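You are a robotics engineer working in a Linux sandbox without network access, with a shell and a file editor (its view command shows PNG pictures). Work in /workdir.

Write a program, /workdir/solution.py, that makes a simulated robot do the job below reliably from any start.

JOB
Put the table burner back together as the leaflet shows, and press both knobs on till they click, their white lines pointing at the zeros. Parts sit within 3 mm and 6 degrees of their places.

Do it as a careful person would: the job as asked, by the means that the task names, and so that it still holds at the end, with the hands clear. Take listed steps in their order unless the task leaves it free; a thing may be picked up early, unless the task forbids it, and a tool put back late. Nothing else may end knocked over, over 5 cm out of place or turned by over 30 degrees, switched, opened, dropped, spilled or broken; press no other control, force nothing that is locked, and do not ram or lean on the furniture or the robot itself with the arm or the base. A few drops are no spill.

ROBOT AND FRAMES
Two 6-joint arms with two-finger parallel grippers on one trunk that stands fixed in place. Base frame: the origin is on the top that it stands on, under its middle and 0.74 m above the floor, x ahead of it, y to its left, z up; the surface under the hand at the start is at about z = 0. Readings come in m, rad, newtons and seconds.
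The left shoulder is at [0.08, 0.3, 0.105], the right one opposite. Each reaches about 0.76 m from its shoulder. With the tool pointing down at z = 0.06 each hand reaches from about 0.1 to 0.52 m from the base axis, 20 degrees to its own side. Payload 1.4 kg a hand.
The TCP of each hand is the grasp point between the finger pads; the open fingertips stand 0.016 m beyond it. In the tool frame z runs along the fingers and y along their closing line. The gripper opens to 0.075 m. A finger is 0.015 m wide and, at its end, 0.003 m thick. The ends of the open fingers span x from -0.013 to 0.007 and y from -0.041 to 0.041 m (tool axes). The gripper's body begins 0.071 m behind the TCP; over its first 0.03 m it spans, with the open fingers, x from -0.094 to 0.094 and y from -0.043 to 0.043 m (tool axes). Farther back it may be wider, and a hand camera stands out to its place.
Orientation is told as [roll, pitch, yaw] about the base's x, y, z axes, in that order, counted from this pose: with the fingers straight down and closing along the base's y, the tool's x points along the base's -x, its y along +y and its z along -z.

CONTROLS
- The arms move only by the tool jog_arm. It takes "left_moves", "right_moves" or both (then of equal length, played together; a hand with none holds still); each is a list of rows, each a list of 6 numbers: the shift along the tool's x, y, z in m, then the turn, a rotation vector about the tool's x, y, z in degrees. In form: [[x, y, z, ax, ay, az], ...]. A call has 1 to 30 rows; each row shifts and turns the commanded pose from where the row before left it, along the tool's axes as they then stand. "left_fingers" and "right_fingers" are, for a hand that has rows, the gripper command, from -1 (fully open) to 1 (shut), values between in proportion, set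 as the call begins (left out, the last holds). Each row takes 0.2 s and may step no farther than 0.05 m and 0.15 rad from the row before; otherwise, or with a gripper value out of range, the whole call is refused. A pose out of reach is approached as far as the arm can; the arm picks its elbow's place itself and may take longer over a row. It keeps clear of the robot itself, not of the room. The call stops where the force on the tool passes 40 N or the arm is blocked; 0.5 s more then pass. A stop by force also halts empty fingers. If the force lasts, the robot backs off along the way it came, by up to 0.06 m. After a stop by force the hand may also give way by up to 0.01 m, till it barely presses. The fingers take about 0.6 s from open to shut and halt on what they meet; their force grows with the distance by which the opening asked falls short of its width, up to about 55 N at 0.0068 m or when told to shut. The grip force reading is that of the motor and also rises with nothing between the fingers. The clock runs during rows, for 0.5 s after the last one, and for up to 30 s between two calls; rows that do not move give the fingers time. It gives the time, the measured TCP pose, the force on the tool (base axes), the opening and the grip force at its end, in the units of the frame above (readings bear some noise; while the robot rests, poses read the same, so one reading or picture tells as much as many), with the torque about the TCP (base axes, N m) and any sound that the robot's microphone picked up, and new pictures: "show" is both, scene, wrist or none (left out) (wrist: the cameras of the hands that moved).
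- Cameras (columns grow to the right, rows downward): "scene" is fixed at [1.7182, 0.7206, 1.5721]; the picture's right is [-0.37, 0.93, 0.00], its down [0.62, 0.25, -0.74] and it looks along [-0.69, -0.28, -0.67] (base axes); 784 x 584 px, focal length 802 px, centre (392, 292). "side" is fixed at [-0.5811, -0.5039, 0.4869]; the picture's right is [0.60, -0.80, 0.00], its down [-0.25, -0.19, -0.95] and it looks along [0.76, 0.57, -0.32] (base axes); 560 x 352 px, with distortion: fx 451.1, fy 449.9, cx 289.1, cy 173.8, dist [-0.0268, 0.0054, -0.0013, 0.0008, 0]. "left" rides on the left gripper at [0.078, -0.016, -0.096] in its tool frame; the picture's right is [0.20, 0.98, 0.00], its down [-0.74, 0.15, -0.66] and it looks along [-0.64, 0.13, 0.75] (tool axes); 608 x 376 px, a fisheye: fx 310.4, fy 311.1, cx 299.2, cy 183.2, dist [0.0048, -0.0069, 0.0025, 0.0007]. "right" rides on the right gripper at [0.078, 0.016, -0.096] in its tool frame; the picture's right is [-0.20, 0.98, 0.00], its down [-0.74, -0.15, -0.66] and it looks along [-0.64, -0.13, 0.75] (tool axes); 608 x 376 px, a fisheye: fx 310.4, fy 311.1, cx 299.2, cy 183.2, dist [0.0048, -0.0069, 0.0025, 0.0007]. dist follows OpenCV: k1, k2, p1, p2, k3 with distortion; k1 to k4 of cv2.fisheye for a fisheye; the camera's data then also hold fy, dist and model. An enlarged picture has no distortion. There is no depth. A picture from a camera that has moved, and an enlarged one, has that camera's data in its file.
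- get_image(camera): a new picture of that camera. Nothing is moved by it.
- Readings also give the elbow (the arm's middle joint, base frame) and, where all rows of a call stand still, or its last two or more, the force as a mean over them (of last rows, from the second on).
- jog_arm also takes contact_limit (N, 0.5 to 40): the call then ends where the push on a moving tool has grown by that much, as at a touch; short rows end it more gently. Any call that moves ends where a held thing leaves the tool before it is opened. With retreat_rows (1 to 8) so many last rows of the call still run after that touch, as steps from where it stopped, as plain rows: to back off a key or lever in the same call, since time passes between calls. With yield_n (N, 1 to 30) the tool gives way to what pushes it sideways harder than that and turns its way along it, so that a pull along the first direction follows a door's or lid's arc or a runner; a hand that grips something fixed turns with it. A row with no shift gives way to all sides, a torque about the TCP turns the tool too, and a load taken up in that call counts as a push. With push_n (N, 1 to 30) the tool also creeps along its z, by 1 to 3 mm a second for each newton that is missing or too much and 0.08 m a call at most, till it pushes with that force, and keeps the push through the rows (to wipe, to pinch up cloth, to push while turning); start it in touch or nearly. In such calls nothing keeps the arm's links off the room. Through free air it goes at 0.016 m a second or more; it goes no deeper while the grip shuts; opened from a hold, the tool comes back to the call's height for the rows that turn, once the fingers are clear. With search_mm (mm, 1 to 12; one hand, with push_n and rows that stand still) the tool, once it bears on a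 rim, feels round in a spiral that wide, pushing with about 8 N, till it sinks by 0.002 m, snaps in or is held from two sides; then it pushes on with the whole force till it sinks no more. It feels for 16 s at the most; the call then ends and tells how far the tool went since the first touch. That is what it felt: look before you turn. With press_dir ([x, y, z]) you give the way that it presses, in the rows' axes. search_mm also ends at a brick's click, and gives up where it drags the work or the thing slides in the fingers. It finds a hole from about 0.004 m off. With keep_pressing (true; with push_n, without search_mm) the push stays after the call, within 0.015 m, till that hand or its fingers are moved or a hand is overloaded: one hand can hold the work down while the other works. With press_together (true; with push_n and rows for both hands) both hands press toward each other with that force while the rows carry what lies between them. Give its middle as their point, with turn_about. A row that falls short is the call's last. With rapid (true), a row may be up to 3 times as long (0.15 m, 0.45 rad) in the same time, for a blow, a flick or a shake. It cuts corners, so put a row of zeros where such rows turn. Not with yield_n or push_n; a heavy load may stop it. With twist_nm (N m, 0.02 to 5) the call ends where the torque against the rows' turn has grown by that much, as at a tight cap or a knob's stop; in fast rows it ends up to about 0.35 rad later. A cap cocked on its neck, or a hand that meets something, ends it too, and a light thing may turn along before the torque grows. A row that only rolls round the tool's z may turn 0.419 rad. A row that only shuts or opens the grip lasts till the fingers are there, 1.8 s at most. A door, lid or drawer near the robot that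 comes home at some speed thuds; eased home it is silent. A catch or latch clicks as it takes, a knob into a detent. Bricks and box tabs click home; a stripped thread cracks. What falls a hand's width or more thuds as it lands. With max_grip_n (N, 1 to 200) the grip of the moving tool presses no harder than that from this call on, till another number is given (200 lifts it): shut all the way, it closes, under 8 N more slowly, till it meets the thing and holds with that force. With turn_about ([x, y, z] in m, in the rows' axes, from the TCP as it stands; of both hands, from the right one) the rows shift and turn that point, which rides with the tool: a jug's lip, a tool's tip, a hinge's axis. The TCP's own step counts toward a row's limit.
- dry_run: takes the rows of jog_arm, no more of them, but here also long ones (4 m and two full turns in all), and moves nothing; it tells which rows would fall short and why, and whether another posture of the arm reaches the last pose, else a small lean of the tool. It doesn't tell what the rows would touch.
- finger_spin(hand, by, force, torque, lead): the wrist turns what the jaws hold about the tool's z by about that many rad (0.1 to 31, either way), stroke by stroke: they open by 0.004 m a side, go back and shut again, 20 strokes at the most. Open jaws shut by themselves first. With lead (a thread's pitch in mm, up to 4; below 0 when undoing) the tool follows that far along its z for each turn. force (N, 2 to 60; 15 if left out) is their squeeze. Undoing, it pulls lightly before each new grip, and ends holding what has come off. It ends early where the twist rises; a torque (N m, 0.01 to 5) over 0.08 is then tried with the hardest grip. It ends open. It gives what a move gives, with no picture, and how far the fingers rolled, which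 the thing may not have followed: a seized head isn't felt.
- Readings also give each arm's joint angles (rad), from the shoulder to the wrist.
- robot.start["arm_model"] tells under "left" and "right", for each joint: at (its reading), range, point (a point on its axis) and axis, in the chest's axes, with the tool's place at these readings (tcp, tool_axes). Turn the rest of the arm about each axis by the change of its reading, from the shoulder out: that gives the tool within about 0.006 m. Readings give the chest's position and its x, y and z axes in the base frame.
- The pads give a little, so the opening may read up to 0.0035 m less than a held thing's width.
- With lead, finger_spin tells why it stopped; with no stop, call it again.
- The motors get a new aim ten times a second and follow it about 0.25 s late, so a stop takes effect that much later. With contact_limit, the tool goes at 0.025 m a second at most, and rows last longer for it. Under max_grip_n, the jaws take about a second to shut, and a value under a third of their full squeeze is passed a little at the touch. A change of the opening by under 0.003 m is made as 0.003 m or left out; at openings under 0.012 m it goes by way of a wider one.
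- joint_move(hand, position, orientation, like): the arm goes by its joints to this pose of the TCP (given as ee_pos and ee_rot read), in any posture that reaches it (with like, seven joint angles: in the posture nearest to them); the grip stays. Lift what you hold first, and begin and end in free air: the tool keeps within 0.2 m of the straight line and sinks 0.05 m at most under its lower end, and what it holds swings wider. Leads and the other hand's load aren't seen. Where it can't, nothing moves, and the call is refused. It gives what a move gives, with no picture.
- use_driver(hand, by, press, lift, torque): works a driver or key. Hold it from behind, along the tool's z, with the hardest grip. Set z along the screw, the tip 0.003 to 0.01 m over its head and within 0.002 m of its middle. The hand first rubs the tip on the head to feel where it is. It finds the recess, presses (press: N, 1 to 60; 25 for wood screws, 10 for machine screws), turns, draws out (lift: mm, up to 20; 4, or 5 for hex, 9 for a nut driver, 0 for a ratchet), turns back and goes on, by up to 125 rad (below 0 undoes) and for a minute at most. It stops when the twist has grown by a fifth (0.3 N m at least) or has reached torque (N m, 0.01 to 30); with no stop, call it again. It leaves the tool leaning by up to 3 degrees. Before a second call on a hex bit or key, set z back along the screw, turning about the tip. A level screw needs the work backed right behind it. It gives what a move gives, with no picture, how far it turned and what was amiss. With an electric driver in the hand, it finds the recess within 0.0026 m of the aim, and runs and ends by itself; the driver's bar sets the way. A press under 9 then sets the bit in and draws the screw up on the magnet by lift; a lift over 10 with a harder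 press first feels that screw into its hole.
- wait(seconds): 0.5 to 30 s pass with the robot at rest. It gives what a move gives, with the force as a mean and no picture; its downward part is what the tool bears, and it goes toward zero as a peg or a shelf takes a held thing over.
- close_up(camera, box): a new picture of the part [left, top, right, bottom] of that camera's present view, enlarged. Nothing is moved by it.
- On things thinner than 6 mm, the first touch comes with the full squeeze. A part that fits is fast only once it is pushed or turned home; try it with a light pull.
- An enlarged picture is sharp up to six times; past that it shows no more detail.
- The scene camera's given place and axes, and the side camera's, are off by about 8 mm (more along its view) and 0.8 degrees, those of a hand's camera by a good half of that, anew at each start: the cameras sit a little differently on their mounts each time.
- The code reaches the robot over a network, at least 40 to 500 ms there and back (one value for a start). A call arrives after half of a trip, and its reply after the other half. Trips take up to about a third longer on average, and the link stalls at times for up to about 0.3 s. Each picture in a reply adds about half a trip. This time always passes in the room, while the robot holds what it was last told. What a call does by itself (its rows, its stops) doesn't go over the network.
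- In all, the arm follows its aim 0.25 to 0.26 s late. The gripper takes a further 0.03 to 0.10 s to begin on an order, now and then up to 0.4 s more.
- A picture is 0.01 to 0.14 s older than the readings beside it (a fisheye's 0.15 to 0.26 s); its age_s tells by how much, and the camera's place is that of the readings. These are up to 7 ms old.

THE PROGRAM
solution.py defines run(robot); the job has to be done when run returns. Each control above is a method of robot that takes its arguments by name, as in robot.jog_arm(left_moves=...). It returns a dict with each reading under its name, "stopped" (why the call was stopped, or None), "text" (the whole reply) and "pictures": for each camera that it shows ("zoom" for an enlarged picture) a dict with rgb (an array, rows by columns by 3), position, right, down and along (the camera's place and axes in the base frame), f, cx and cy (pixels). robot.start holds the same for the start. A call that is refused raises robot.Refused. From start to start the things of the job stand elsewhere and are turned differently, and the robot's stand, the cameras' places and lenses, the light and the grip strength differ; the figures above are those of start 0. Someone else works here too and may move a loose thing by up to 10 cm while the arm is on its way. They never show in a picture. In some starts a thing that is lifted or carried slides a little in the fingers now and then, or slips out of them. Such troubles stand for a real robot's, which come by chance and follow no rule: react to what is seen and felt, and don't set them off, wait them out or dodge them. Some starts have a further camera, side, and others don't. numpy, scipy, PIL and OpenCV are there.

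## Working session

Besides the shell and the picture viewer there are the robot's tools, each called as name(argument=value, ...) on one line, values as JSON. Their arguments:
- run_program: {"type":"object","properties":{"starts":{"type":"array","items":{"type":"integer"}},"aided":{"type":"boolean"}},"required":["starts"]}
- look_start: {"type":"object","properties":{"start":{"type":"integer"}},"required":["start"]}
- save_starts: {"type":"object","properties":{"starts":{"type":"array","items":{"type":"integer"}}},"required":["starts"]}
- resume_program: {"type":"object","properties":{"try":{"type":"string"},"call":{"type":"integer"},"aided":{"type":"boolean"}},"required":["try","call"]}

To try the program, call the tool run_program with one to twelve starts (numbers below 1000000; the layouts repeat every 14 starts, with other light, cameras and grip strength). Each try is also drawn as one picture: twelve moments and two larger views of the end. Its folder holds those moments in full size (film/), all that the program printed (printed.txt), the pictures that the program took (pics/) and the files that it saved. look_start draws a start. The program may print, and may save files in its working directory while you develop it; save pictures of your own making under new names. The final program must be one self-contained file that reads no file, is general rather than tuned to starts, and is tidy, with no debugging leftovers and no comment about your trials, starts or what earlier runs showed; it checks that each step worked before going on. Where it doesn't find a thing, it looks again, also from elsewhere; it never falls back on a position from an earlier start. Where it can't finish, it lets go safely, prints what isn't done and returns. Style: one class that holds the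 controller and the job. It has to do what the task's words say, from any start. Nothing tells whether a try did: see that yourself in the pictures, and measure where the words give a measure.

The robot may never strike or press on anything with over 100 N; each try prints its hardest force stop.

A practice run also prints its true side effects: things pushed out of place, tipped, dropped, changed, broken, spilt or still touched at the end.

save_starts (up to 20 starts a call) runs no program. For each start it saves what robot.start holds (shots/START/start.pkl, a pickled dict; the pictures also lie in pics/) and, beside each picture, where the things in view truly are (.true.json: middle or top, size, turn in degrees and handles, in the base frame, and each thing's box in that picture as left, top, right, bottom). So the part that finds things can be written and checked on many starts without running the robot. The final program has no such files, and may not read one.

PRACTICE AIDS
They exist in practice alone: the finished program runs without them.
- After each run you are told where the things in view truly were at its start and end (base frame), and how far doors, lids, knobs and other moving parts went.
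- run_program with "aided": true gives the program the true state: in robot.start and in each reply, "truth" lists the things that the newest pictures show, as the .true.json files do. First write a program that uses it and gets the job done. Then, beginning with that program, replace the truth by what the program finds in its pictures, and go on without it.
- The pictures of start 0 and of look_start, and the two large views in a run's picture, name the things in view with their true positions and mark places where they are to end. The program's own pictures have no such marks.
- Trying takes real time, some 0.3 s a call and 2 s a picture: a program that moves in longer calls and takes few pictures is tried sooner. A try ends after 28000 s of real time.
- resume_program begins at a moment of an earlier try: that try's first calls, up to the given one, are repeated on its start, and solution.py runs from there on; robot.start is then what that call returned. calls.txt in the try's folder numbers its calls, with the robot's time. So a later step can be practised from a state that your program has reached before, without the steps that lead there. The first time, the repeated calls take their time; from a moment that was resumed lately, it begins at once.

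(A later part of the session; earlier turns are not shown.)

run_program(starts=[124,125,126,127,128,129,130,131,132,133,134,135])

```text
start 124: the program ran to its end; ended at 730 s after 436 calls; force stops 0; side effects: none; picture: runs/026_start124/film.png
truly, at the start (base frame, m): table burner middle [0.268, 0.093, 0.033], turned 167.0 degrees; drip ring middle [0.256, 0.481, 0.011], turned -91.0 degrees; large burner body middle [0.446, 0.351, 0.022], turned -91.0 degrees; large flame crown middle [0.382, -0.234, 0.012], turned -86.0 degrees; large burner cap middle [0.278, 0.354, 0.011], turned -91.0 degrees; pan support middle [0.412, 0.474, 0.031], turned -91.0 degrees; drip ring middle [0.284, -0.368, 0.011], turned -86.0 degrees; small burner body middle [0.467, -0.228, 0.022], turned -86.0 degrees; small flame crown middle [0.361, 0.353, 0.012], turned -91.0 degrees; small burner cap middle [0.299, -0.239, 0.011], turned -86.0 degrees; pan support middle [0.44, -0.352, 0.031], turned -86.0 degrees; gas knob middle [0.211, 0.378, 0.016], turned -56.0 degrees; gas knob middle [0.234, -0.267, 0.016], turned -121.0 degrees; right burner tray middle [0.362, -0.31, 0.007], turned -86.0 degrees; left burner tray middle [0.337, 0.428, 0.007], turned -91.0 degrees; burner leaflet middle [0.637, 0.068, 0.133], turned -87.0 degrees
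truly, at the end (base frame, m): table burner middle [0.268, 0.093, 0.033], turned 167.0 degrees; drip ring middle [0.339, 0.049, 0.057], turned 167.0 degrees; large burner body middle [0.338, 0.048, 0.052], turned -180.0 degrees; large flame crown middle [0.338, 0.047, 0.073], turned -23.0 degrees; large burner cap middle [0.338, 0.047, 0.082], turned 61.0 degrees; pan support middle [0.186, 0.082, 0.071], turned 167.0 degrees; drip ring middle [0.185, 0.083, 0.057], turned -55.0 degrees; small burner body middle [0.186, 0.083, 0.052], turned 125.0 degrees; small flame crown middle [0.186, 0.083, 0.073], turned -149.0 degrees; small burner cap middle [0.186, 0.083, 0.082], turned -99.0 degrees; pan support middle [0.338, 0.048, 0.071], turned -13.0 degrees; gas knob middle [0.21, 0.188, 0.065], turned 167.0 degrees; gas knob middle [0.362, 0.153, 0.065], turned 167.0 degrees; left burner tray middle [0.337, 0.428, 0.007], turned -91.0 degrees; red staff t-shirt middle [0.188, -0.587, 0.044], its own corners (two of the hem, then the upper outer ends) [[0.179, -0.493, 0.005], [0.207, -0.597, 0.002], [0.058, -0.506, 0.012], [0.247, -0.517, 0.001]], the middle of its top edge [0.155, -0.698, 0.005], 12% lying open; right burner tray middle [0.362, -0.31, 0.007], turned -86.0 degrees
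The burner is put together.

start 125: the program ran to its end; ended at 672 s after 401 calls; force stops 0; side effects: none; picture: runs/026_start125/film.png
truly, at the start (base frame, m): table burner middle [0.296, 0.051, 0.033], turned 166.0 degrees; drip ring middle [0.221, 0.47, 0.011], turned -90.0 degrees; large burner body middle [0.414, 0.344, 0.022], turned -90.0 degrees; large flame crown middle [0.339, -0.181, 0.012], turned -87.0 degrees; large burner cap middle [0.246, 0.343, 0.011], turned -90.0 degrees; pan support middle [0.378, 0.465, 0.031], turned -90.0 degrees; drip ring middle [0.238, -0.313, 0.011], turned -87.0 degrees; small burner body middle [0.424, -0.177, 0.022], turned -87.0 degrees; small flame crown middle [0.329, 0.343, 0.012], turned -90.0 degrees; small burner cap middle [0.256, -0.185, 0.011], turned -87.0 degrees; pan support middle [0.395, -0.3, 0.031], turned -87.0 degrees; gas knob middle [0.179, 0.366, 0.016], turned -55.0 degrees; gas knob middle [0.183, -0.199, 0.016], turned -144.0 degrees; right burner tray middle [0.318, -0.257, 0.007], turned -87.0 degrees; left burner tray middle [0.304, 0.418, 0.007], turned -90.0 degrees; burner leaflet middle [0.595, 0.1, 0.133], turned -90.0 degrees
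truly, at the end (base frame, m): table burner middle [0.296, 0.051, 0.033], turned 166.0 degrees; drip ring middle [0.213, 0.042, 0.057], turned 170.0 degrees; large burner body middle [0.365, 0.005, 0.052], turned 166.0 degrees; large flame crown middle [0.365, 0.005, 0.073], turned -116.0 degrees; large burner cap middle [0.365, 0.005, 0.082], turned 47.0 degrees; pan support middle [0.366, 0.005, 0.071], turned 166.0 degrees; drip ring middle [0.366, 0.004, 0.057], turned 66.0 degrees; small burner body middle [0.214, 0.043, 0.052], turned 124.0 degrees; small flame crown middle [0.215, 0.044, 0.073], turned -149.0 degrees; small burner cap middle [0.214, 0.043, 0.082], turned 139.0 degrees; pan support middle [0.214, 0.043, 0.071], turned -14.0 degrees; gas knob middle [0.392, 0.11, 0.065], turned 167.0 degrees; gas knob middle [0.24, 0.147, 0.065], turned 165.0 degrees; left burner tray middle [0.304, 0.418, 0.007], turned -90.0 degrees; red staff t-shirt middle [0.138, -0.537, 0.044], its own corners (two of the hem, then the upper outer ends) [[0.129, -0.443, 0.005], [0.157, -0.547, 0.002], [0.008, -0.456, 0.012], [0.197, -0.467, 0.001]], the middle of its top edge [0.105, -0.648, 0.005], 12% lying open; right burner tray middle [0.318, -0.257, 0.007], turned -87.0 degrees
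The burner is put together.

start 126: the program ran to its end; ended at 822 s after 415 calls; force stops 0; side effects: none; picture: runs/026_start126/film.png
truly, at the start (base frame, m): table burner middle [0.29, 0.1, 0.033], turned -60.0 degrees; drip ring middle [0.241, 0.541, 0.011], turned -98.0 degrees; large burner body middle [0.413, 0.388, 0.022], turned -98.0 degrees; large flame crown middle [0.333, -0.173, 0.012], turned -89.0 degrees; large burner cap middle [0.247, 0.412, 0.011], turned -98.0 degrees; pan support middle [0.396, 0.514, 0.031], turned -98.0 degrees; drip ring middle [0.229, -0.302, 0.011], turned -89.0 degrees; small burner body middle [0.418, -0.171, 0.022], turned -89.0 degrees; small flame crown middle [0.329, 0.4, 0.012], turned -98.0 degrees; small burner cap middle [0.25, -0.174, 0.011], turned -89.0 degrees; pan support middle [0.385, -0.294, 0.031], turned -89.0 degrees; gas knob middle [0.184, 0.444, 0.016], turned -63.0 degrees; gas knob middle [0.184, -0.198, 0.016], turned -124.0 degrees; right burner tray middle [0.31, -0.248, 0.007], turned -89.0 degrees; left burner tray middle [0.315, 0.478, 0.007], turned -98.0 degrees; burner leaflet middle [0.595, 0.1, 0.133], turned -90.0 degrees
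truly, at the end (base frame, m): table burner middle [0.29, 0.1, 0.033], turned -60.0 degrees; drip ring middle [0.276, 0.183, 0.057], turned 168.0 degrees; large burner body middle [0.276, 0.182, 0.052], turned -8.0 degrees; large flame crown middle [0.276, 0.182, 0.073], turned -29.0 degrees; large burner cap middle [0.275, 0.182, 0.082], turned -174.0 degrees; pan support middle [0.275, 0.182, 0.071], turned 30.0 degrees; drip ring middle [0.354, 0.046, 0.057], turned 66.0 degrees; small burner body middle [0.353, 0.046, 0.052], turned -44.0 degrees; small flame crown middle [0.353, 0.046, 0.073], turned 21.0 degrees; small burner cap middle [0.353, 0.046, 0.082], turned -134.0 degrees; pan support middle [0.352, 0.046, 0.071], turned -60.0 degrees; gas knob middle [0.182, 0.128, 0.065], turned -61.0 degrees; gas knob middle [0.259, -0.007, 0.065], turned -60.0 degrees; left burner tray middle [0.315, 0.478, 0.007], turned -98.0 degrees; red staff t-shirt middle [0.138, -0.537, 0.044], its own corners (two of the hem, then the upper outer ends) [[0.129, -0.443, 0.005], [0.157, -0.547, 0.002], [0.008, -0.456, 0.012], [0.197, -0.467, 0.001]], the middle of its top edge [0.105, -0.648, 0.005], 12% lying open; right burner tray middle [0.31, -0.248, 0.007], turned -89.0 degrees
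The burner is put together.

start 127: the program ran to its end; ended at 805 s after 404 calls; force stops 1, the hardest at 42 N; side effects: none; picture: runs/026_start127/film.png
truly, at the start (base frame, m): table burner middle [0.309, 0.059, 0.033], turned -165.0 degrees; drip ring middle [0.269, 0.406, 0.011], turned -88.0 degrees; large burner body middle [0.466, 0.287, 0.022], turned -88.0 degrees; large flame crown middle [0.41, -0.247, 0.012], turned -86.0 degrees; large burner cap middle [0.298, 0.28, 0.011], turned -88.0 degrees; pan support middle [0.426, 0.408, 0.031], turned -88.0 degrees; drip ring middle [0.313, -0.382, 0.011], turned -86.0 degrees; small burner body middle [0.494, -0.24, 0.022], turned -86.0 degrees; small flame crown middle [0.381, 0.284, 0.012], turned -88.0 degrees; small burner cap middle [0.327, -0.253, 0.011], turned -86.0 degrees; pan support middle [0.469, -0.365, 0.031], turned -86.0 degrees; gas knob middle [0.231, 0.3, 0.016], turned -53.0 degrees; gas knob middle [0.144, -0.249, 0.012], turned 127.0 degrees; right burner tray middle [0.391, -0.324, 0.007], turned -86.0 degrees; left burner tray middle [0.353, 0.357, 0.007], turned -88.0 degrees; burner leaflet middle [0.645, 0.05, 0.133], turned -90.0 degrees
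truly, at the end (base frame, m): table burner middle [0.309, 0.059, 0.033], turned -165.0 degrees; drip ring middle [0.391, 0.053, 0.057], turned 132.0 degrees; large burner body middle [0.392, 0.053, 0.052], turned -74.0 degrees; large flame crown middle [0.392, 0.052, 0.073], turned -26.0 degrees; large burner cap middle [0.391, 0.052, 0.082], turned -43.0 degrees; pan support middle [0.392, 0.052, 0.071], turned -165.0 degrees; drip ring middle [0.241, 0.012, 0.057], turned -59.0 degrees; small burner body middle [0.241, 0.012, 0.052], turned -26.0 degrees; small flame crown middle [0.24, 0.013, 0.073], turned 16.0 degrees; small burner cap middle [0.241, 0.012, 0.082], turned 153.0 degrees; pan support middle [0.24, 0.012, 0.071], turned 15.0 degrees; gas knob middle [0.213, 0.117, 0.065], turned -165.0 degrees; gas knob middle [0.364, 0.157, 0.065], turned -164.0 degrees; red staff t-shirt middle [0.188, -0.587, 0.044], its own corners (two of the hem, then the upper outer ends) [[0.179, -0.493, 0.005], [0.207, -0.597, 0.002], [0.058, -0.506, 0.012], [0.247, -0.517, 0.001]], the middle of its top edge [0.155, -0.698, 0.005], 12% lying open; left burner tray middle [0.353, 0.357, 0.007], turned -88.0 degrees; right burner tray middle [0.391, -0.324, 0.007], turned -86.0 degrees
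The burner is put together.

start 128: the program ran to its end; ended at 714 s after 399 calls; force stops 0; side effects: none; picture: runs/026_start128/film.png
truly, at the start (base frame, m): table burner middle [0.303, 0.062, 0.033], turned 159.0 degrees; drip ring middle [0.27, 0.451, 0.011], turned -88.0 degrees; large burner body middle [0.467, 0.333, 0.022], turned -88.0 degrees; large flame crown middle [0.39, -0.225, 0.012], turned -91.0 degrees; large burner cap middle [0.299, 0.326, 0.011], turned -88.0 degrees; pan support middle [0.427, 0.453, 0.031], turned -88.0 degrees; drip ring middle [0.281, -0.351, 0.011], turned -91.0 degrees; small burner body middle [0.475, -0.227, 0.022], turned -91.0 degrees; small flame crown middle [0.382, 0.329, 0.012], turned -88.0 degrees; small burner cap middle [0.307, -0.224, 0.011], turned -91.0 degrees; pan support middle [0.438, -0.348, 0.031], turned -91.0 degrees; gas knob middle [0.231, 0.346, 0.016], turned -53.0 degrees; gas knob middle [0.253, -0.252, 0.016], turned 90.0 degrees; right burner tray middle [0.364, -0.3, 0.007], turned -91.0 degrees; left burner tray middle [0.354, 0.403, 0.007], turned -88.0 degrees; burner leaflet middle [0.649, 0.092, 0.133], turned -90.0 degrees
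truly, at the end (base frame, m): table burner middle [0.303, 0.062, 0.033], turned 159.0 degrees; drip ring middle [0.221, 0.063, 0.057], turned 143.0 degrees; large burner body middle [0.367, 0.009, 0.052], turned -124.0 degrees; large flame crown middle [0.366, 0.009, 0.073], turned -22.0 degrees; large burner cap middle [0.366, 0.009, 0.082], turned -49.0 degrees; pan support middle [0.22, 0.064, 0.071], turned 159.0 degrees; drip ring middle [0.366, 0.007, 0.057], turned 49.0 degrees; small burner body middle [0.22, 0.064, 0.052], turned 128.0 degrees; small flame crown middle [0.221, 0.064, 0.073], turned -124.0 degrees; small burner cap middle [0.22, 0.063, 0.082], turned 8.0 degrees; pan support middle [0.366, 0.008, 0.071], turned -21.0 degrees; gas knob middle [0.404, 0.109, 0.065], turned 159.0 degrees; gas knob middle [0.259, 0.165, 0.065], turned 158.0 degrees; red staff t-shirt middle [0.188, -0.587, 0.044], its own corners (two of the hem, then the upper outer ends) [[0.179, -0.493, 0.005], [0.207, -0.597, 0.002], [0.058, -0.506, 0.012], [0.247, -0.517, 0.001]], the middle of its top edge [0.155, -0.698, 0.005], 12% lying open; left burner tray middle [0.354, 0.403, 0.007], turned -88.0 degrees; right burner tray middle [0.364, -0.3, 0.007], turned -91.0 degrees
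The burner is put together.

start 129: the program ran to its end; ended at 762 s after 433 calls; force stops 0; side effects: none; picture: runs/026_start129/film.png
truly, at the start (base frame, m): table burner middle [0.363, 0.137, 0.033], turned -179.0 degrees; drip ring middle [0.269, 0.478, 0.011], turned -86.0 degrees; large burner body middle [0.469, 0.364, 0.022], turned -86.0 degrees; large flame crown middle [0.39, -0.195, 0.012], turned -92.0 degrees; large burner cap middle [0.301, 0.353, 0.011], turned -86.0 degrees; pan support middle [0.426, 0.484, 0.031], turned -86.0 degrees; drip ring middle [0.279, -0.319, 0.011], turned -92.0 degrees; small burner body middle [0.475, -0.198, 0.022], turned -92.0 degrees; small flame crown middle [0.384, 0.359, 0.012], turned -86.0 degrees; small burner cap middle [0.307, -0.193, 0.011], turned -92.0 degrees; pan support middle [0.437, -0.319, 0.031], turned -92.0 degrees; gas knob middle [0.233, 0.371, 0.016], turned -51.0 degrees; gas knob middle [0.248, -0.206, 0.016], turned -116.0 degrees; right burner tray middle [0.363, -0.27, 0.007], turned -92.0 degrees; left burner tray middle [0.354, 0.432, 0.007], turned -86.0 degrees; burner leaflet middle [0.645, 0.1, 0.133], turned -90.0 degrees
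truly, at the end (base frame, m): table burner middle [0.363, 0.137, 0.033], turned -179.0 degrees; drip ring middle [0.442, 0.112, 0.057], turned -180.0 degrees; large burner body middle [0.442, 0.111, 0.052], turned -130.0 degrees; large flame crown middle [0.442, 0.111, 0.073], turned 149.0 degrees; large burner cap middle [0.441, 0.111, 0.082], turned -145.0 degrees; pan support middle [0.442, 0.11, 0.071], turned -179.0 degrees; drip ring middle [0.286, 0.109, 0.057], turned 61.0 degrees; small burner body middle [0.286, 0.108, 0.052], turned -75.0 degrees; small flame crown middle [0.286, 0.109, 0.073], turned 34.0 degrees; small burner cap middle [0.286, 0.109, 0.082], turned 120.0 degrees; pan support middle [0.286, 0.107, 0.071], turned 1.0 degrees; gas knob middle [0.284, 0.216, 0.065], turned -179.0 degrees; gas knob middle [0.44, 0.218, 0.065], turned -179.0 degrees; red staff t-shirt middle [0.188, -0.537, 0.044], its own corners (two of the hem, then the upper outer ends) [[0.179, -0.443, 0.005], [0.207, -0.547, 0.002], [0.058, -0.456, 0.012], [0.247, -0.467, 0.001]], the middle of its top edge [0.155, -0.648, 0.005], 12% lying open; left burner tray middle [0.354, 0.432, 0.007], turned -86.0 degrees; right burner tray middle [0.363, -0.27, 0.007], turned -92.0 degrees
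The burner is put together.

start 130: the program ran to its end; ended at 753 s after 416 calls; force stops 0; side effects: none; picture: runs/026_start130/film.png
truly, at the start (base frame, m): table burner middle [0.263, 0.039, 0.033], turned 173.0 degrees; drip ring middle [0.272, 0.419, 0.011], turned -97.0 degrees; large burner body middle [0.448, 0.27, 0.022], turned -97.0 degrees; large flame crown middle [0.393, -0.218, 0.012], turned -96.0 degrees; large burner cap middle [0.281, 0.29, 0.011], turned -97.0 degrees; pan support middle [0.427, 0.396, 0.031], turned -97.0 degrees; drip ring middle [0.274, -0.334, 0.011], turned -96.0 degrees; small burner body middle [0.478, -0.227, 0.022], turned -96.0 degrees; small flame crown middle [0.363, 0.28, 0.012], turned -97.0 degrees; small burner cap middle [0.31, -0.21, 0.011], turned -96.0 degrees; pan support middle [0.43, -0.345, 0.031], turned -96.0 degrees; gas knob middle [0.217, 0.321, 0.016], turned -62.0 degrees; gas knob middle [0.249, -0.244, 0.016], turned -86.0 degrees; right burner tray middle [0.361, -0.29, 0.007], turned -96.0 degrees; left burner tray middle [0.347, 0.358, 0.007], turned -97.0 degrees; burner leaflet middle [0.639, 0.117, 0.133], turned -90.0 degrees
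truly, at the end (base frame, m): table burner middle [0.263, 0.039, 0.033], turned 173.0 degrees; drip ring middle [0.338, 0.003, 0.057], turned 98.0 degrees; large burner body middle [0.338, 0.002, 0.052], turned -149.0 degrees; large flame crown middle [0.337, 0.002, 0.073], turned -28.0 degrees; large burner cap middle [0.337, 0.002, 0.082], turned -165.0 degrees; pan support middle [0.338, 0.002, 0.071], turned 173.0 degrees; drip ring middle [0.181, 0.021, 0.057], turned -132.0 degrees; small burner body middle [0.183, 0.021, 0.052], turned -42.0 degrees; small flame crown middle [0.182, 0.02, 0.073], turned 31.0 degrees; small burner cap middle [0.182, 0.02, 0.082], turned -58.0 degrees; pan support middle [0.182, 0.022, 0.071], turned -7.0 degrees; gas knob middle [0.351, 0.109, 0.065], turned 172.0 degrees; gas knob middle [0.196, 0.128, 0.065], turned 173.0 degrees; red staff t-shirt middle [0.188, -0.587, 0.044], its own corners (two of the hem, then the upper outer ends) [[0.179, -0.493, 0.005], [0.207, -0.597, 0.002], [0.058, -0.506, 0.012], [0.247, -0.517, 0.001]], the middle of its top edge [0.155, -0.698, 0.005], 12% lying open; left burner tray middle [0.347, 0.358, 0.007], turned -97.0 degrees; right burner tray middle [0.361, -0.29, 0.007], turned -96.0 degrees
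The burner is put together.

start 131: the program ran to its end; ended at 637 s after 404 calls; force stops 0; side effects: none; picture: runs/026_start131/film.png
truly, at the start (base frame, m): table burner middle [0.321, 0.044, 0.033], turned -130.0 degrees; drip ring middle [0.246, 0.455, 0.011], turned -86.0 degrees; large burner body middle [0.447, 0.342, 0.022], turned -86.0 degrees; large flame crown middle [0.385, -0.226, 0.012], turned -90.0 degrees; large burner cap middle [0.279, 0.33, 0.011], turned -86.0 degrees; pan support middle [0.403, 0.461, 0.031], turned -86.0 degrees; drip ring middle [0.277, -0.352, 0.011], turned -90.0 degrees; small burner body middle [0.47, -0.226, 0.022], turned -90.0 degrees; small flame crown middle [0.362, 0.336, 0.012], turned -86.0 degrees; small burner cap middle [0.302, -0.225, 0.011], turned -90.0 degrees; pan support middle [0.434, -0.348, 0.031], turned -90.0 degrees; gas knob middle [0.211, 0.348, 0.016], turned -51.0 degrees; gas knob middle [0.242, -0.268, 0.016], turned -171.0 degrees; right burner tray middle [0.359, -0.3, 0.007], turned -90.0 degrees; left burner tray middle [0.332, 0.409, 0.007], turned -86.0 degrees; burner leaflet middle [0.645, 0.028, 0.133], turned -90.0 degrees
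truly, at the end (base frame, m): table burner middle [0.321, 0.044, 0.033], turned -130.0 degrees; drip ring middle [0.392, 0.086, 0.057], turned 162.0 degrees; large burner body middle [0.393, 0.085, 0.052], turned -96.0 degrees; large flame crown middle [0.393, 0.086, 0.073], turned -116.0 degrees; large burner cap middle [0.393, 0.085, 0.082], turned -66.0 degrees; pan support middle [0.393, 0.084, 0.071], turned -130.0 degrees; drip ring middle [0.292, -0.035, 0.057], turned 49.0 degrees; small burner body middle [0.292, -0.034, 0.052], turned -56.0 degrees; small flame crown middle [0.292, -0.033, 0.073], turned 159.0 degrees; small burner cap middle [0.292, -0.034, 0.082], turned -116.0 degrees; pan support middle [0.292, -0.035, 0.071], turned -40.0 degrees; gas knob middle [0.31, 0.155, 0.065], turned -131.0 degrees; gas knob middle [0.21, 0.036, 0.065], turned -130.0 degrees; red staff t-shirt middle [0.188, -0.587, 0.044], its own corners (two of the hem, then the upper outer ends) [[0.179, -0.493, 0.005], [0.207, -0.597, 0.002], [0.058, -0.506, 0.012], [0.247, -0.517, 0.001]], the middle of its top edge [0.155, -0.698, 0.005], 12% lying open; left burner tray middle [0.332, 0.409, 0.007], turned -86.0 degrees; right burner tray middle [0.359, -0.3, 0.007], turned -90.0 degrees
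The burner is put together.

start 132: the program ran to its end; ended at 641 s after 406 calls; force stops 0; side effects: none; picture: runs/026_start132/film.png
truly, at the start (base frame, m): table burner middle [0.288, 0.021, 0.033], turned 21.0 degrees; drip ring middle [0.269, 0.41, 0.011], turned -87.0 degrees; large burner body middle [0.467, 0.293, 0.022], turned -87.0 degrees; large flame crown middle [0.401, -0.256, 0.012], turned -95.0 degrees; large burner cap middle [0.299, 0.285, 0.011], turned -87.0 degrees; pan support middle [0.427, 0.413, 0.031], turned -87.0 degrees; drip ring middle [0.283, -0.372, 0.011], turned -95.0 degrees; small burner body middle [0.486, -0.264, 0.022], turned -95.0 degrees; small flame crown middle [0.382, 0.289, 0.012], turned -87.0 degrees; small burner cap middle [0.319, -0.248, 0.011], turned -95.0 degrees; pan support middle [0.44, -0.382, 0.031], turned -95.0 degrees; gas knob middle [0.231, 0.304, 0.016], turned -52.0 degrees; gas knob middle [0.239, -0.251, 0.016], turned -126.0 degrees; right burner tray middle [0.369, -0.328, 0.007], turned -95.0 degrees; left burner tray middle [0.354, 0.362, 0.007], turned -87.0 degrees; burner leaflet middle [0.645, 0.05, 0.133], turned -90.0 degrees
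truly, at the end (base frame, m): table burner middle [0.288, 0.021, 0.033], turned 21.0 degrees; drip ring middle [0.351, 0.076, 0.057], turned 125.0 degrees; large burner body middle [0.205, 0.02, 0.052], turned 52.0 degrees; large flame crown middle [0.204, 0.02, 0.073], turned 136.0 degrees; large burner cap middle [0.204, 0.02, 0.082], turned 24.0 degrees; pan support middle [0.351, 0.075, 0.071], turned -159.0 degrees; drip ring middle [0.204, 0.02, 0.057], turned -80.0 degrees; small burner body middle [0.351, 0.074, 0.052], turned -40.0 degrees; small flame crown middle [0.351, 0.075, 0.073], turned 69.0 degrees; small burner cap middle [0.351, 0.075, 0.082], turned -104.0 degrees; pan support middle [0.205, 0.021, 0.071], turned 21.0 degrees; gas knob middle [0.389, -0.026, 0.065], turned 20.0 degrees; gas knob middle [0.243, -0.081, 0.065], turned 21.0 degrees; red staff t-shirt middle [0.188, -0.587, 0.044], its own corners (two of the hem, then the upper outer ends) [[0.179, -0.493, 0.005], [0.207, -0.597, 0.002], [0.058, -0.506, 0.012], [0.247, -0.517, 0.001]], the middle of its top edge [0.155, -0.698, 0.005], 12% lying open; left burner tray middle [0.354, 0.362, 0.007], turned -87.0 degrees; right burner tray middle [0.37, -0.328, 0.007], turned -95.0 degrees
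The burner is put together.

start 133: the program ran to its end; ended at 643 s after 408 calls; force stops 0; side effects: none; picture: runs/026_start133/film.png
truly, at the start (base frame, m): table burner middle [0.295, -0.06, 0.033], turned -140.0 degrees; drip ring middle [0.265, 0.409, 0.011], turned -102.0 degrees; large burner body middle [0.426, 0.245, 0.022], turned -102.0 degrees; large flame crown middle [0.4, -0.32, 0.012], turned -90.0 degrees; large burner cap middle [0.262, 0.28, 0.011], turned -102.0 degrees; pan support middle [0.417, 0.371, 0.031], turned -102.0 degrees; drip ring middle [0.293, -0.447, 0.011], turned -90.0 degrees; small burner body middle [0.485, -0.32, 0.022], turned -90.0 degrees; small flame crown middle [0.343, 0.262, 0.012], turned -102.0 degrees; small burner cap middle [0.317, -0.32, 0.011], turned -90.0 degrees; pan support middle [0.45, -0.442, 0.031], turned -90.0 degrees; gas knob middle [0.201, 0.316, 0.016], turned -67.0 degrees; gas knob middle [0.171, -0.373, 0.012], turned 41.0 degrees; left burner tray middle [0.334, 0.341, 0.007], turned -102.0 degrees; right burner tray middle [0.375, -0.395, 0.007], turned -90.0 degrees; burner leaflet middle [0.645, -0.05, 0.133], turned -90.0 degrees
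truly, at the end (base frame, m): table burner middle [0.295, -0.06, 0.033], turned -140.0 degrees; drip ring middle [0.374, -0.031, 0.057], turned 99.0 degrees; large burner body middle [0.373, -0.032, 0.052], turned 177.0 degrees; large flame crown middle [0.373, -0.032, 0.073], turned 115.0 degrees; large burner cap middle [0.373, -0.032, 0.082], turned -62.0 degrees; pan support middle [0.373, -0.032, 0.071], turned -140.0 degrees; drip ring middle [0.253, -0.132, 0.057], turned 55.0 degrees; small burner body middle [0.254, -0.131, 0.052], turned -81.0 degrees; small flame crown middle [0.254, -0.131, 0.073], turned 177.0 degrees; small burner cap middle [0.254, -0.131, 0.082], turned -6.0 degrees; pan support middle [0.252, -0.131, 0.071], turned 40.0 degrees; gas knob middle [0.304, 0.051, 0.065], turned -140.0 degrees; gas knob middle [0.184, -0.048, 0.065], turned -141.0 degrees; left burner tray middle [0.334, 0.341, 0.007], turned -102.0 degrees; right burner tray middle [0.375, -0.395, 0.007], turned -90.0 degrees; red staff t-shirt middle [0.188, -0.687, 0.044], its own corners (two of the hem, then the upper outer ends) [[0.179, -0.593, 0.005], [0.207, -0.697, 0.002], [0.058, -0.606, 0.012], [0.247, -0.617, 0.001]], the middle of its top edge [0.155, -0.798, 0.005], 12% lying open
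The burner is put together.

start 134: the program ran to its end; ended at 355 s after 308 calls; force stops 0; side effects: none; picture: runs/026_start134/film.png
truly, at the start (base frame, m): table burner middle [0.289, 0.068, 0.033], turned -165.0 degrees; drip ring middle [0.282, 0.452, 0.011], turned -97.0 degrees; large burner body middle [0.457, 0.303, 0.022], turned -97.0 degrees; large flame crown middle [0.376, -0.225, 0.012], turned -89.0 degrees; large burner cap middle [0.291, 0.323, 0.011], turned -97.0 degrees; pan support middle [0.437, 0.428, 0.031], turned -97.0 degrees; drip ring middle [0.271, -0.354, 0.011], turned -89.0 degrees; small burner body middle [0.461, -0.224, 0.022], turned -89.0 degrees; small flame crown middle [0.373, 0.313, 0.012], turned -97.0 degrees; small burner cap middle [0.293, -0.226, 0.011], turned -89.0 degrees; pan support middle [0.428, -0.347, 0.031], turned -89.0 degrees; gas knob middle [0.227, 0.353, 0.016], turned -62.0 degrees; gas knob middle [0.233, -0.237, 0.016], turned -151.0 degrees; right burner tray middle [0.352, -0.301, 0.007], turned -89.0 degrees; left burner tray middle [0.357, 0.39, 0.007], turned -97.0 degrees; burner leaflet middle [0.645, 0.05, 0.133], turned -90.0 degrees
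truly, at the end (base frame, m): table burner middle [0.289, 0.068, 0.033], turned -165.0 degrees; drip ring middle [0.282, 0.452, 0.011], turned -97.0 degrees; large burner body middle [0.457, 0.303, 0.022], turned -97.0 degrees; large flame crown middle [0.376, -0.225, 0.012], turned -89.0 degrees; large burner cap middle [0.291, 0.323, 0.011], turned -97.0 degrees; pan support middle [0.437, 0.428, 0.031], turned -97.0 degrees; drip ring middle [0.271, -0.354, 0.011], turned -89.0 degrees; small burner body middle [0.461, -0.224, 0.022], turned -89.0 degrees; small flame crown middle [0.373, 0.313, 0.012], turned -97.0 degrees; small burner cap middle [0.293, -0.226, 0.011], turned -89.0 degrees; pan support middle [0.428, -0.347, 0.031], turned -89.0 degrees; gas knob middle [0.227, 0.353, 0.016], turned -62.0 degrees; gas knob middle [0.233, -0.237, 0.016], turned -151.0 degrees; red staff t-shirt middle [0.188, -0.587, 0.044], its own corners (two of the hem, then the upper outer ends) [[0.179, -0.493, 0.005], [0.207, -0.597, 0.002], [0.058, -0.506, 0.012], [0.247, -0.517, 0.001]], the middle of its top edge [0.155, -0.698, 0.005], 12% lying open; left burner tray middle [0.357, 0.39, 0.007], turned -97.0 degrees; right burner tray middle [0.352, -0.301, 0.007], turned -89.0 degrees
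Setback: the left camera doesn't make out its fingers.
Setback: the left camera doesn't make out its fingers.
Setback: the left camera doesn't make out its fingers.
Setback: the left camera doesn't make out its fingers.
Setback: the left camera doesn't make out its fingers.
Setback: the left camera doesn't make out its fingers.
Setback: the left camera doesn't make out its fingers.
Setback: the left camera doesn't make out its fingers.
Setback: the left camera doesn't make out its fingers.
Setback: the left camera doesn't make out its fingers.
Setback: the left camera doesn't make out its fingers.
Setback: the left camera doesn't make out its fingers.
Setback: the left camera doesn't make out its fingers.
Setback: the left camera doesn't make out its fingers.
Setback: the left camera doesn't make out its fingers.
Setback: the left camera doesn't make out its fingers.
Not done: drip ring not fitted, drip ring not fitted, large burner body not fitted, small burner body not fitted, large flame crown not fitted, small flame crown not fitted, large burner cap not fitted, small burner cap not fitted, pan support not fitted, pan support not fitted, knob not fitted, knob not fitted.

start 135: the program ran to its end; ended at 1076 s after 518 calls; force stops 0; side effects: none; picture: runs/026_start135/film.png
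truly, at the start (base frame, m): table burner middle [0.26, -0.15, 0.033], turned 81.0 degrees; drip ring middle [0.316, 0.303, 0.011], turned -99.0 degrees; large burner body middle [0.485, 0.147, 0.022], turned -99.0 degrees; large flame crown middle [0.4, -0.42, 0.012], turned -90.0 degrees; large burner cap middle [0.319, 0.174, 0.011], turned -99.0 degrees; pan support middle [0.47, 0.273, 0.031], turned -99.0 degrees; drip ring middle [0.293, -0.547, 0.011], turned -90.0 degrees; small burner body middle [0.485, -0.42, 0.022], turned -90.0 degrees; small flame crown middle [0.401, 0.161, 0.012], turned -99.0 degrees; small burner cap middle [0.317, -0.42, 0.011], turned -90.0 degrees; pan support middle [0.45, -0.542, 0.031], turned -90.0 degrees; gas knob middle [0.257, 0.208, 0.016], turned -64.0 degrees; gas knob middle [0.059, -0.459, 0.012], turned 36.0 degrees; left burner tray middle [0.389, 0.239, 0.007], turned -99.0 degrees; right burner tray middle [0.375, -0.495, 0.007], turned -90.0 degrees; burner leaflet middle [0.645, -0.15, 0.133], turned -90.0 degrees
truly, at the end (base frame, m): table burner middle [0.26, -0.15, 0.033], turned 81.0 degrees; drip ring middle [0.245, -0.069, 0.057], turned -111.0 degrees; large burner body middle [0.22, -0.223, 0.052], turned -168.0 degrees; large flame crown middle [0.219, -0.223, 0.073], turned -145.0 degrees; large burner cap middle [0.22, -0.223, 0.082], turned -97.0 degrees; pan support middle [0.246, -0.068, 0.071], turned 171.0 degrees; drip ring middle [0.219, -0.222, 0.057], turned -70.0 degrees; small burner body middle [0.245, -0.069, 0.052], turned -25.0 degrees; small flame crown middle [0.244, -0.069, 0.073], turned 56.0 degrees; small burner cap middle [0.244, -0.069, 0.082], turned 155.0 degrees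; pan support middle [0.22, -0.223, 0.071], turned -9.0 degrees; gas knob middle [0.351, -0.086, 0.065], turned 81.0 degrees; gas knob middle [0.327, -0.24, 0.065], turned 82.0 degrees; right burner tray middle [0.375, -0.495, 0.007], turned -90.0 degrees; left burner tray middle [0.389, 0.239, 0.007], turned -99.0 degrees; red staff t-shirt middle [0.188, -0.787, 0.044], its own corners (two of the hem, then the upper outer ends) [[0.179, -0.693, 0.005], [0.207, -0.797, 0.002], [0.058, -0.706, 0.012], [0.247, -0.717, 0.001]], the middle of its top edge [0.155, -0.898, 0.005], 12% lying open
Setback: the large flame crown isn't where it was seen before.
Setback: the large burner cap slipped out of the right hand.
Setback: the large burner cap can't be taken to its place.
The burner is put together.
```

```bash
cd /workdir; ls runs/026_start134/pics | grep png | head -14 | tr '\n' ' '; cat src/b_vision.py src/d_fit.py; grep -n "def fit_fingers" -A32 src/e_find.py; cat dev/mm.py; cd dev; python mm.py o.png 4 380 $(ls ../runs/026_start134/pics/*zoom.png | head -4) $(ls ../runs/026_start133/pics/*zoom.png | head -4)
```

```text
000_left.png 000_right.png 000_scene.png 000_side.png 006_left.png 009_left.png 010_zoom.png 014_left.png 015_zoom.png 019_left.png 020_zoom.png 023_left.png 024_zoom.png 028_left.png 

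# ---------------------------------------------------------------- pictures

def make_view(picture):
    """A picture with its lens, its camera's pose as read, and log tones for edge finding."""
    axes = np.column_stack([picture["right"], picture["down"], picture["along"]])
    rgb = np.asarray(picture["rgb"])
    return Record(
        rgb=rgb,
        tone=np.log(cv2.GaussianBlur(rgb.astype(np.float32), (0, 0), 0.7) + 20),
        read=pose(picture["position"], Rotation.from_matrix(axes).as_matrix()),
        focal=np.array([picture["f"], picture.get("fy", picture["f"])]),
        centre=np.array([picture["cx"], picture["cy"]]) - 0.5,
        fisheye=np.asarray(picture["dist"]) if picture.get("model") == "fisheye" else None)


def project(view, points):
    """Pixels of points given in the camera's frame."""
    flat, depth = points[..., :2], points[..., 2:]
    if view.fisheye is None:
        return view.centre + view.focal * flat / np.maximum(depth, 1e-4)
    radius = np.linalg.norm(flat, axis=-1, keepdims=True) + 1e-12
    angle = np.minimum(np.arctan2(radius, depth), 1.6)
    bent = angle * np.polyval(np.r_[view.fisheye[::-1], 1], angle ** 2)
    return view.centre + view.focal * flat * bent / radius


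def inside(view, pixels, margin=3):
    size = np.array(view.rgb.shape[1::-1])
    return np.all((pixels > margin) & (pixels < size - 1 - margin), axis=-1)


def sample(image, pixels):
    """Interpolated values of an image at an array of pixels."""
    flat = pixels.reshape(-1, 2).astype(np.float32)
    padded = np.pad(flat, ((0, -len(flat) % 256 if len(flat) else 256), (0, 0))).reshape(-1, 256, 2)
    values = cv2.remap(image, padded, None, cv2.INTER_LINEAR, borderMode=cv2.BORDER_REPLICATE)
    return values.reshape(-1, *image.shape[2:])[:len(flat)].reshape(pixels.shape[:-1] + image.shape[2:])


def edge_normals(view, points, tangents):
    """Pixels of edge points, and the unit normals of the edges in the picture."""
    pixels = project(view, points)
    along = project(view, points + 1e-4 * tangents) - pixels
    along /= np.linalg.norm(along, axis=-1, keepdims=True) + 1e-12
    return pixels, np.stack([-along[..., 1], along[..., 0]], axis=-1)


def edge_peaks(view, pixels, normals, reach):
    """Offsets (pixels) and strengths (0 to 1) of the picture's edges along each normal."""
    steps = np.arange(-reach - 3, reach + 4)
    line = pixels[:, None] + steps[:, None] * normals[:, None]
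    aside = 1.5 * normals[:, None, ::-1] * [1, -1]
    profile = sum(sample(view.tone, line + k * aside) for k in (-1, 0, 1)) / 3
    slope = np.linalg.norm(profile[:, 2:] - profile[:, :-2], axis=-1)
    before, here, after = slope[:, 1:-3], slope[:, 2:-2], slope[:, 3:-1]
    crisp = np.maximum(here - 0.7 * np.minimum(slope[:, :-4], slope[:, 4:]) - 0.015, 0)
    strength = crisp / (crisp + 0.06) * ((here >= before) & (here > after))
    fraction = 0.5 * (after - before) / np.maximum(2 * here - before - after, 1e-6)
    return steps[3:-3] + np.clip(fraction, -0.5, 0.5), strength


# ---------------------------------------------------------------- fitting shapes to pictures

def facing_edges(model, eye):
    """Points and tangents of the edges that a shape shows to an eye, all in its own frame."""
    toward = (eye - model.points) * [1, 1, 0]
    away = np.linalg.norm(toward, axis=1, keepdims=True) + 1e-9
    radius = model.limbs[:, None]
    ratio = np.minimum(np.abs(radius) / away, 1)
    points = model.points + (np.abs(radius) * ratio * toward
                             + radius * np.sqrt(1 - ratio ** 2) * np.cross(UP, toward)) / away
    seen = ~blocked(model, points, eye)
    return points[seen], model.tangents[seen]


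def visible_edges(view, model, frame, screens=()):
    """Points and tangents (camera frame) of a shape's edges that the picture can show."""
    points, tangents = facing_edges(model, inverse(frame)[:3, 3])
    points, tangents = carry(frame, points), tangents @ frame[:3, :3].T
    seen = in_sight(view, points, screens)
    return points[seen], tangents[seen]


def in_sight(view, points, screens=()):
    """Which points (camera frame) are in the picture and hidden by neither hand nor screens."""
    pixels = project(view, points)
    seen = inside(view, pixels) & (points[:, 2] > 0.02) & (sample(view.mask, pixels) == 0)
    for solid, frame in screens:
        local = inverse(frame)
        seen[seen] = ~blocked(solid, carry(local, points[seen]), local[:3, 3])
    return seen


def pixel_slopes(view, points, normals, pivot):
    """How far each edge moves along its normal per unit of twist about the pivot frame."""
    moved = project(view, points + 1e-5 * pivot[:3, :3].T[:, None]) - project(view, points)
    shift = (moved * normals).sum(-1).T / 1e-5
    return np.c_[shift, np.cross(carry(inverse(pivot), points), shift)]


def match_peaks(offsets, strengths, expected, width):
    """For each expected offset, the best peak nearby and its weight."""
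    weights = strengths * np.exp(-0.5 * np.minimum(((offsets - expected[..., None]) / width) ** 2, 40))
    best = weights.argmax(-1)
    return offsets[np.arange(len(offsets)), best], weights.max(-1)


def fit_shape(view, model, guess, spread, pivot=None, screens=(), draws=600):
    """Pose (camera frame) near the guess at which a shape's edges lie on the picture's.

    Spread holds the guess's standard errors along and about the axes of the pivot frame. The result
    has the score (0 to 1), the least score of the edges that run in any one direction, the number of
    edge points seen and the picture's information on the twist.
    """
    pivot = guess if pivot is None else pivot
    spread = np.asarray(spread, float)
    prior = np.diag(spread ** -2.0)
    local = inverse(pivot) @ guess
    twist = np.zeros(6)
    result = Record(pose=guess, score=0.0, least=0.0, count=0, info=np.zeros((6, 6)))
    for widths in ((4, 3, 2, 1.5), (2.5, 1.8, 1.3, 1), (1.2, 1, 1)):
        moved = pivot @ twist_pose(twist)
        points, tangents = visible_edges(view, model, moved @ local, screens)
        if len(points) < 12:
            return result
        pixels, normals = edge_normals(view, points, tangents)
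        slopes = pixel_slopes(view, points, normals, moved)
        doubt = np.percentile(np.linalg.norm(slopes * spread, axis=1), 80) if draws else 0
        offsets, strengths = edge_peaks(view, pixels, normals, int(min(6 + 2.5 * doubt, 70)))
        strengths *= sample(view.mask, pixels[:, None] + offsets[..., None] * normals[:, None]) == 0
        order = np.argsort(-strengths, axis=1)[:, :8 if draws else 4]
        offsets, strengths = (np.take_along_axis(a, order, 1).astype(np.float32) for a in (offsets, strengths))
        steps = np.zeros((1, 6))
        if draws:
            drawn = np.random.default_rng(0).normal(size=(draws, 6)) * spread
            thin = slice(None, None, 1 + len(points) // 120)
            merit = match_peaks(offsets[thin], strengths[thin], (drawn @ slopes[thin].T).astype(np.float32),
                                float(max(2.0, doubt / 4)))[1].sum(1)
            steps, draws = np.r_[steps, drawn[np.argsort(-merit)[:24]]], 0
        for width in np.repeat(widths, 2):
            found, weights = match_peaks(offsets, strengths, steps @ slopes.T, width)
            weighted = slopes.T * weights[:, None] / (1 + width ** 2)
            info = weighted @ slopes
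            steps = np.linalg.solve(info + prior, weighted @ found[..., None] - prior @ twist[:, None])[..., 0]
        weights = match_peaks(offsets, strengths, steps @ slopes.T, widths[-1])[1]
        best = np.argmax(weights.sum(1) - 0.5 * (((twist + steps) / spread) ** 2).sum(1))
        twist = pose_twist(twist_pose(twist) @ twist_pose(steps[best]))
    shares = (normals @ [[1, 0.7, 0, -0.7], [0, 0.7, 1, 0.7]]) ** 4
    return Record(pose=pivot @ twist_pose(twist) @ local, score=weights[best].mean(), count=len(points),
                  least=(weights[best] @ shares / (shares.sum(0) + 2)).min(), info=info[best])
257:def fit_fingers(view, tool, opening):
258-    """The fit of the tool (camera frame) by the outline of its fingers."""
259-    corners = finger_corners(opening) / MM
260-    ridges = [line(finger[k, c], finger[k + 1, c], 1) for finger in corners for k in range(5) for c in range(5)]
261-    tips = [line(finger[k, c - 1], finger[k, c], 0.3) for finger in corners for k in (0, 1) for c in range(5)]
262-    edges = join(*ridges, *tips).edges
263-    bare = Record(**{**vars(view), "mask": np.zeros(view.rgb.shape[:2], np.uint8)})
264-    for doubt in (5 * MM, 2 * MM):
265-        pixels, normals = edge_normals(view, carry(tool, edges[:, :3] * MM), edges[:, 3:6] @ tool[:3, :3].T)
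266-        mask = hand_mask(view, tool, opening, 0)
267-        outer = (sample(mask, pixels + 1.8 * normals) < 128) | (sample(mask, pixels - 1.8 * normals) < 128)
268-        fit = fit_shape(bare, shape(Record(edges=edges[outer])), tool, [doubt] * 3 + [0.03 * DEG] * 3, draws=3000)
269-        tool = fit.pose
270-    return fit
"""mm.py out cols height files..."""
import sys,cv2,numpy as np
out,cols,h=sys.argv[1],int(sys.argv[2]),int(sys.argv[3]);ims=[]
for f in sys.argv[4:]:
    im=cv2.imread(f);im=cv2.resize(im,(int(im.shape[1]*h/im.shape[0]),h),interpolation=cv2.INTER_AREA);cv2.putText(im,f.split('/')[-1][:9],(4,16),0,.55,(0,0,255),2);ims.append(im)
rows=[np.hstack(ims[k:k+cols]) for k in range(0,len(ims),cols)];w=max(r.shape[1] for r in rows)
cv2.imwrite(out,np.vstack([np.pad(r,((0,0),(0,w-r.shape[1]),(0,0))) for r in rows]))
```

View /workdir/dev/o.png

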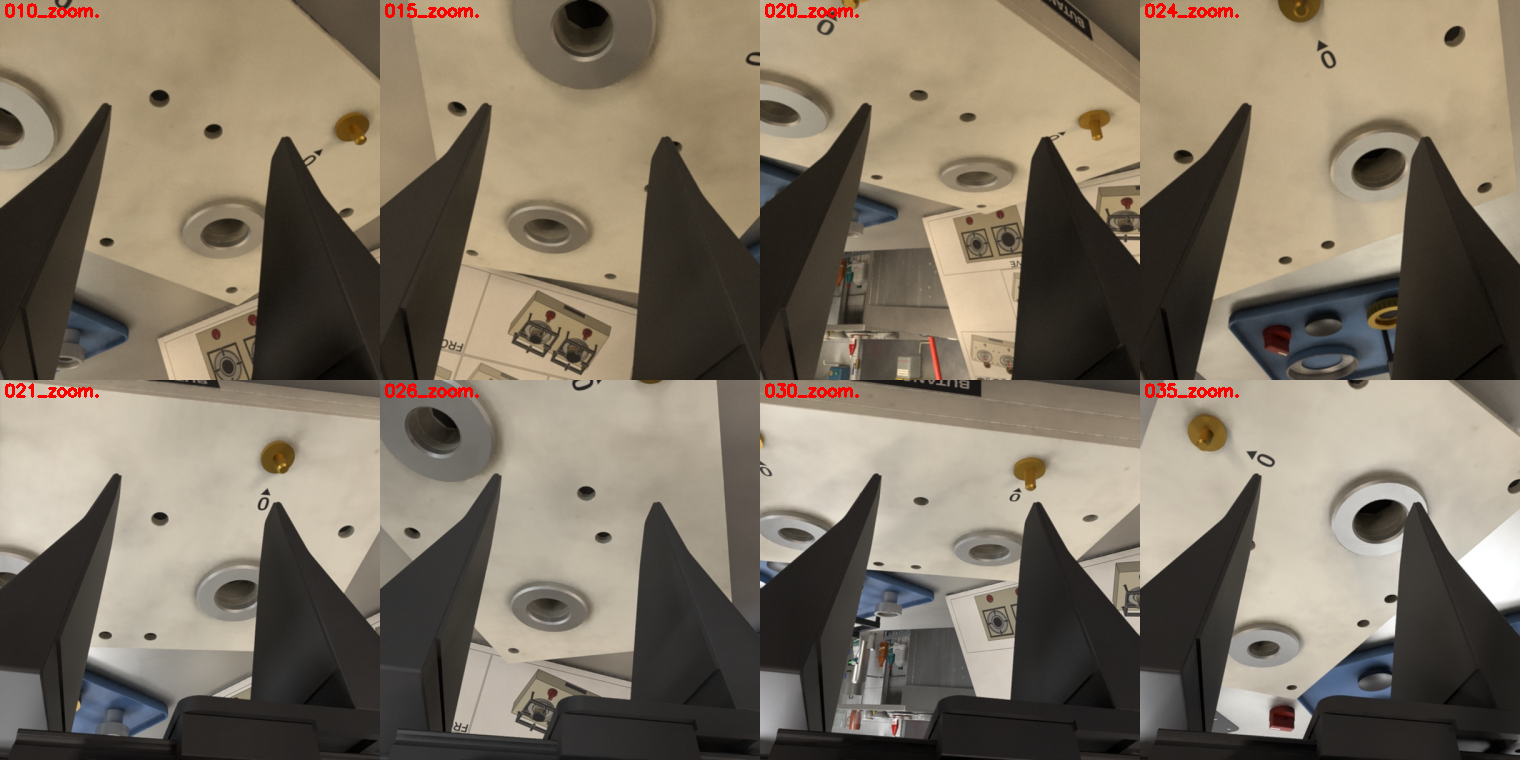

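save_starts(starts=[134])

```text
shots/134: start.pkl, pics/000_scene.true.json, pics/000_right.true.json, pics/000_left.true.json, pics/000_side.true.json
```

```bash
cd /workdir/dev && export OMP_NUM_THREADS=1 OPENBLAS_NUM_THREADS=1 && cat ../runs/026_start134/pics/010_zoom.json; echo; cat ../runs/026_start134/pics/009_left.json; echo; cat lay.py; ls ../shots | tr '\n' ' '
```

```text
{"position": [0.1828, 0.1547, 0.2218], "right": [0.5447, 0.8386, 0.0002], "down": [0.632, -0.4106, 0.6573], "along": [0.5513, -0.3579, -0.7537], "f": 572.3, "cx": 305.6, "cy": 247.2, "age_s": 0.224}
{"position": [0.1828, 0.1547, 0.2218], "right": [0.5447, 0.8386, 0.0002], "down": [0.632, -0.4105, 0.6573], "along": [0.5513, -0.358, -0.7536], "f": 310.4, "cx": 299.2, "cy": 183.2, "fy": 311.1, "dist": [0.0048, -0.0069, 0.0025, 0.0007], "model": "fisheye", "age_s": 0.214}
import pickle,json,glob
import numpy as np
def layout(s):
    things=[]
    for f in glob.glob(f'/workdir/shots/{s}/**/*.true.json',recursive=True):
        for t in json.load(open(f))['things']:
            if not any(u['name']==t['name'] and np.allclose(u['centre'],t['centre'],atol=2e-3) for u in things): things.append(t)
    return things
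def start(s): return pickle.load(open(f'/workdir/shots/{s}/start.pkl','rb'))
if __name__=='__main__':
    for s in range(14):
        T=layout(s)
        out=[]
        for t in sorted(T,key=lambda t:(t['centre'][1]<0,t['name'])):
            n=''.join(w[:2] for w in t['name'].split())
            c=t['centre']
            out.append(f"{n}({c[0]:.2f},{c[1]:.2f}"+(f",{t['yaw']:.0f}" if n in('tabu','pasu','gakn','lebutr','ributr') else '')+")")
        print(s,len(T),' '.join(out))
    print({t['name']:t['size'] for t in T})
0 1 10 11 12 13 134 2 3 4 5 6 7 8 9 
```

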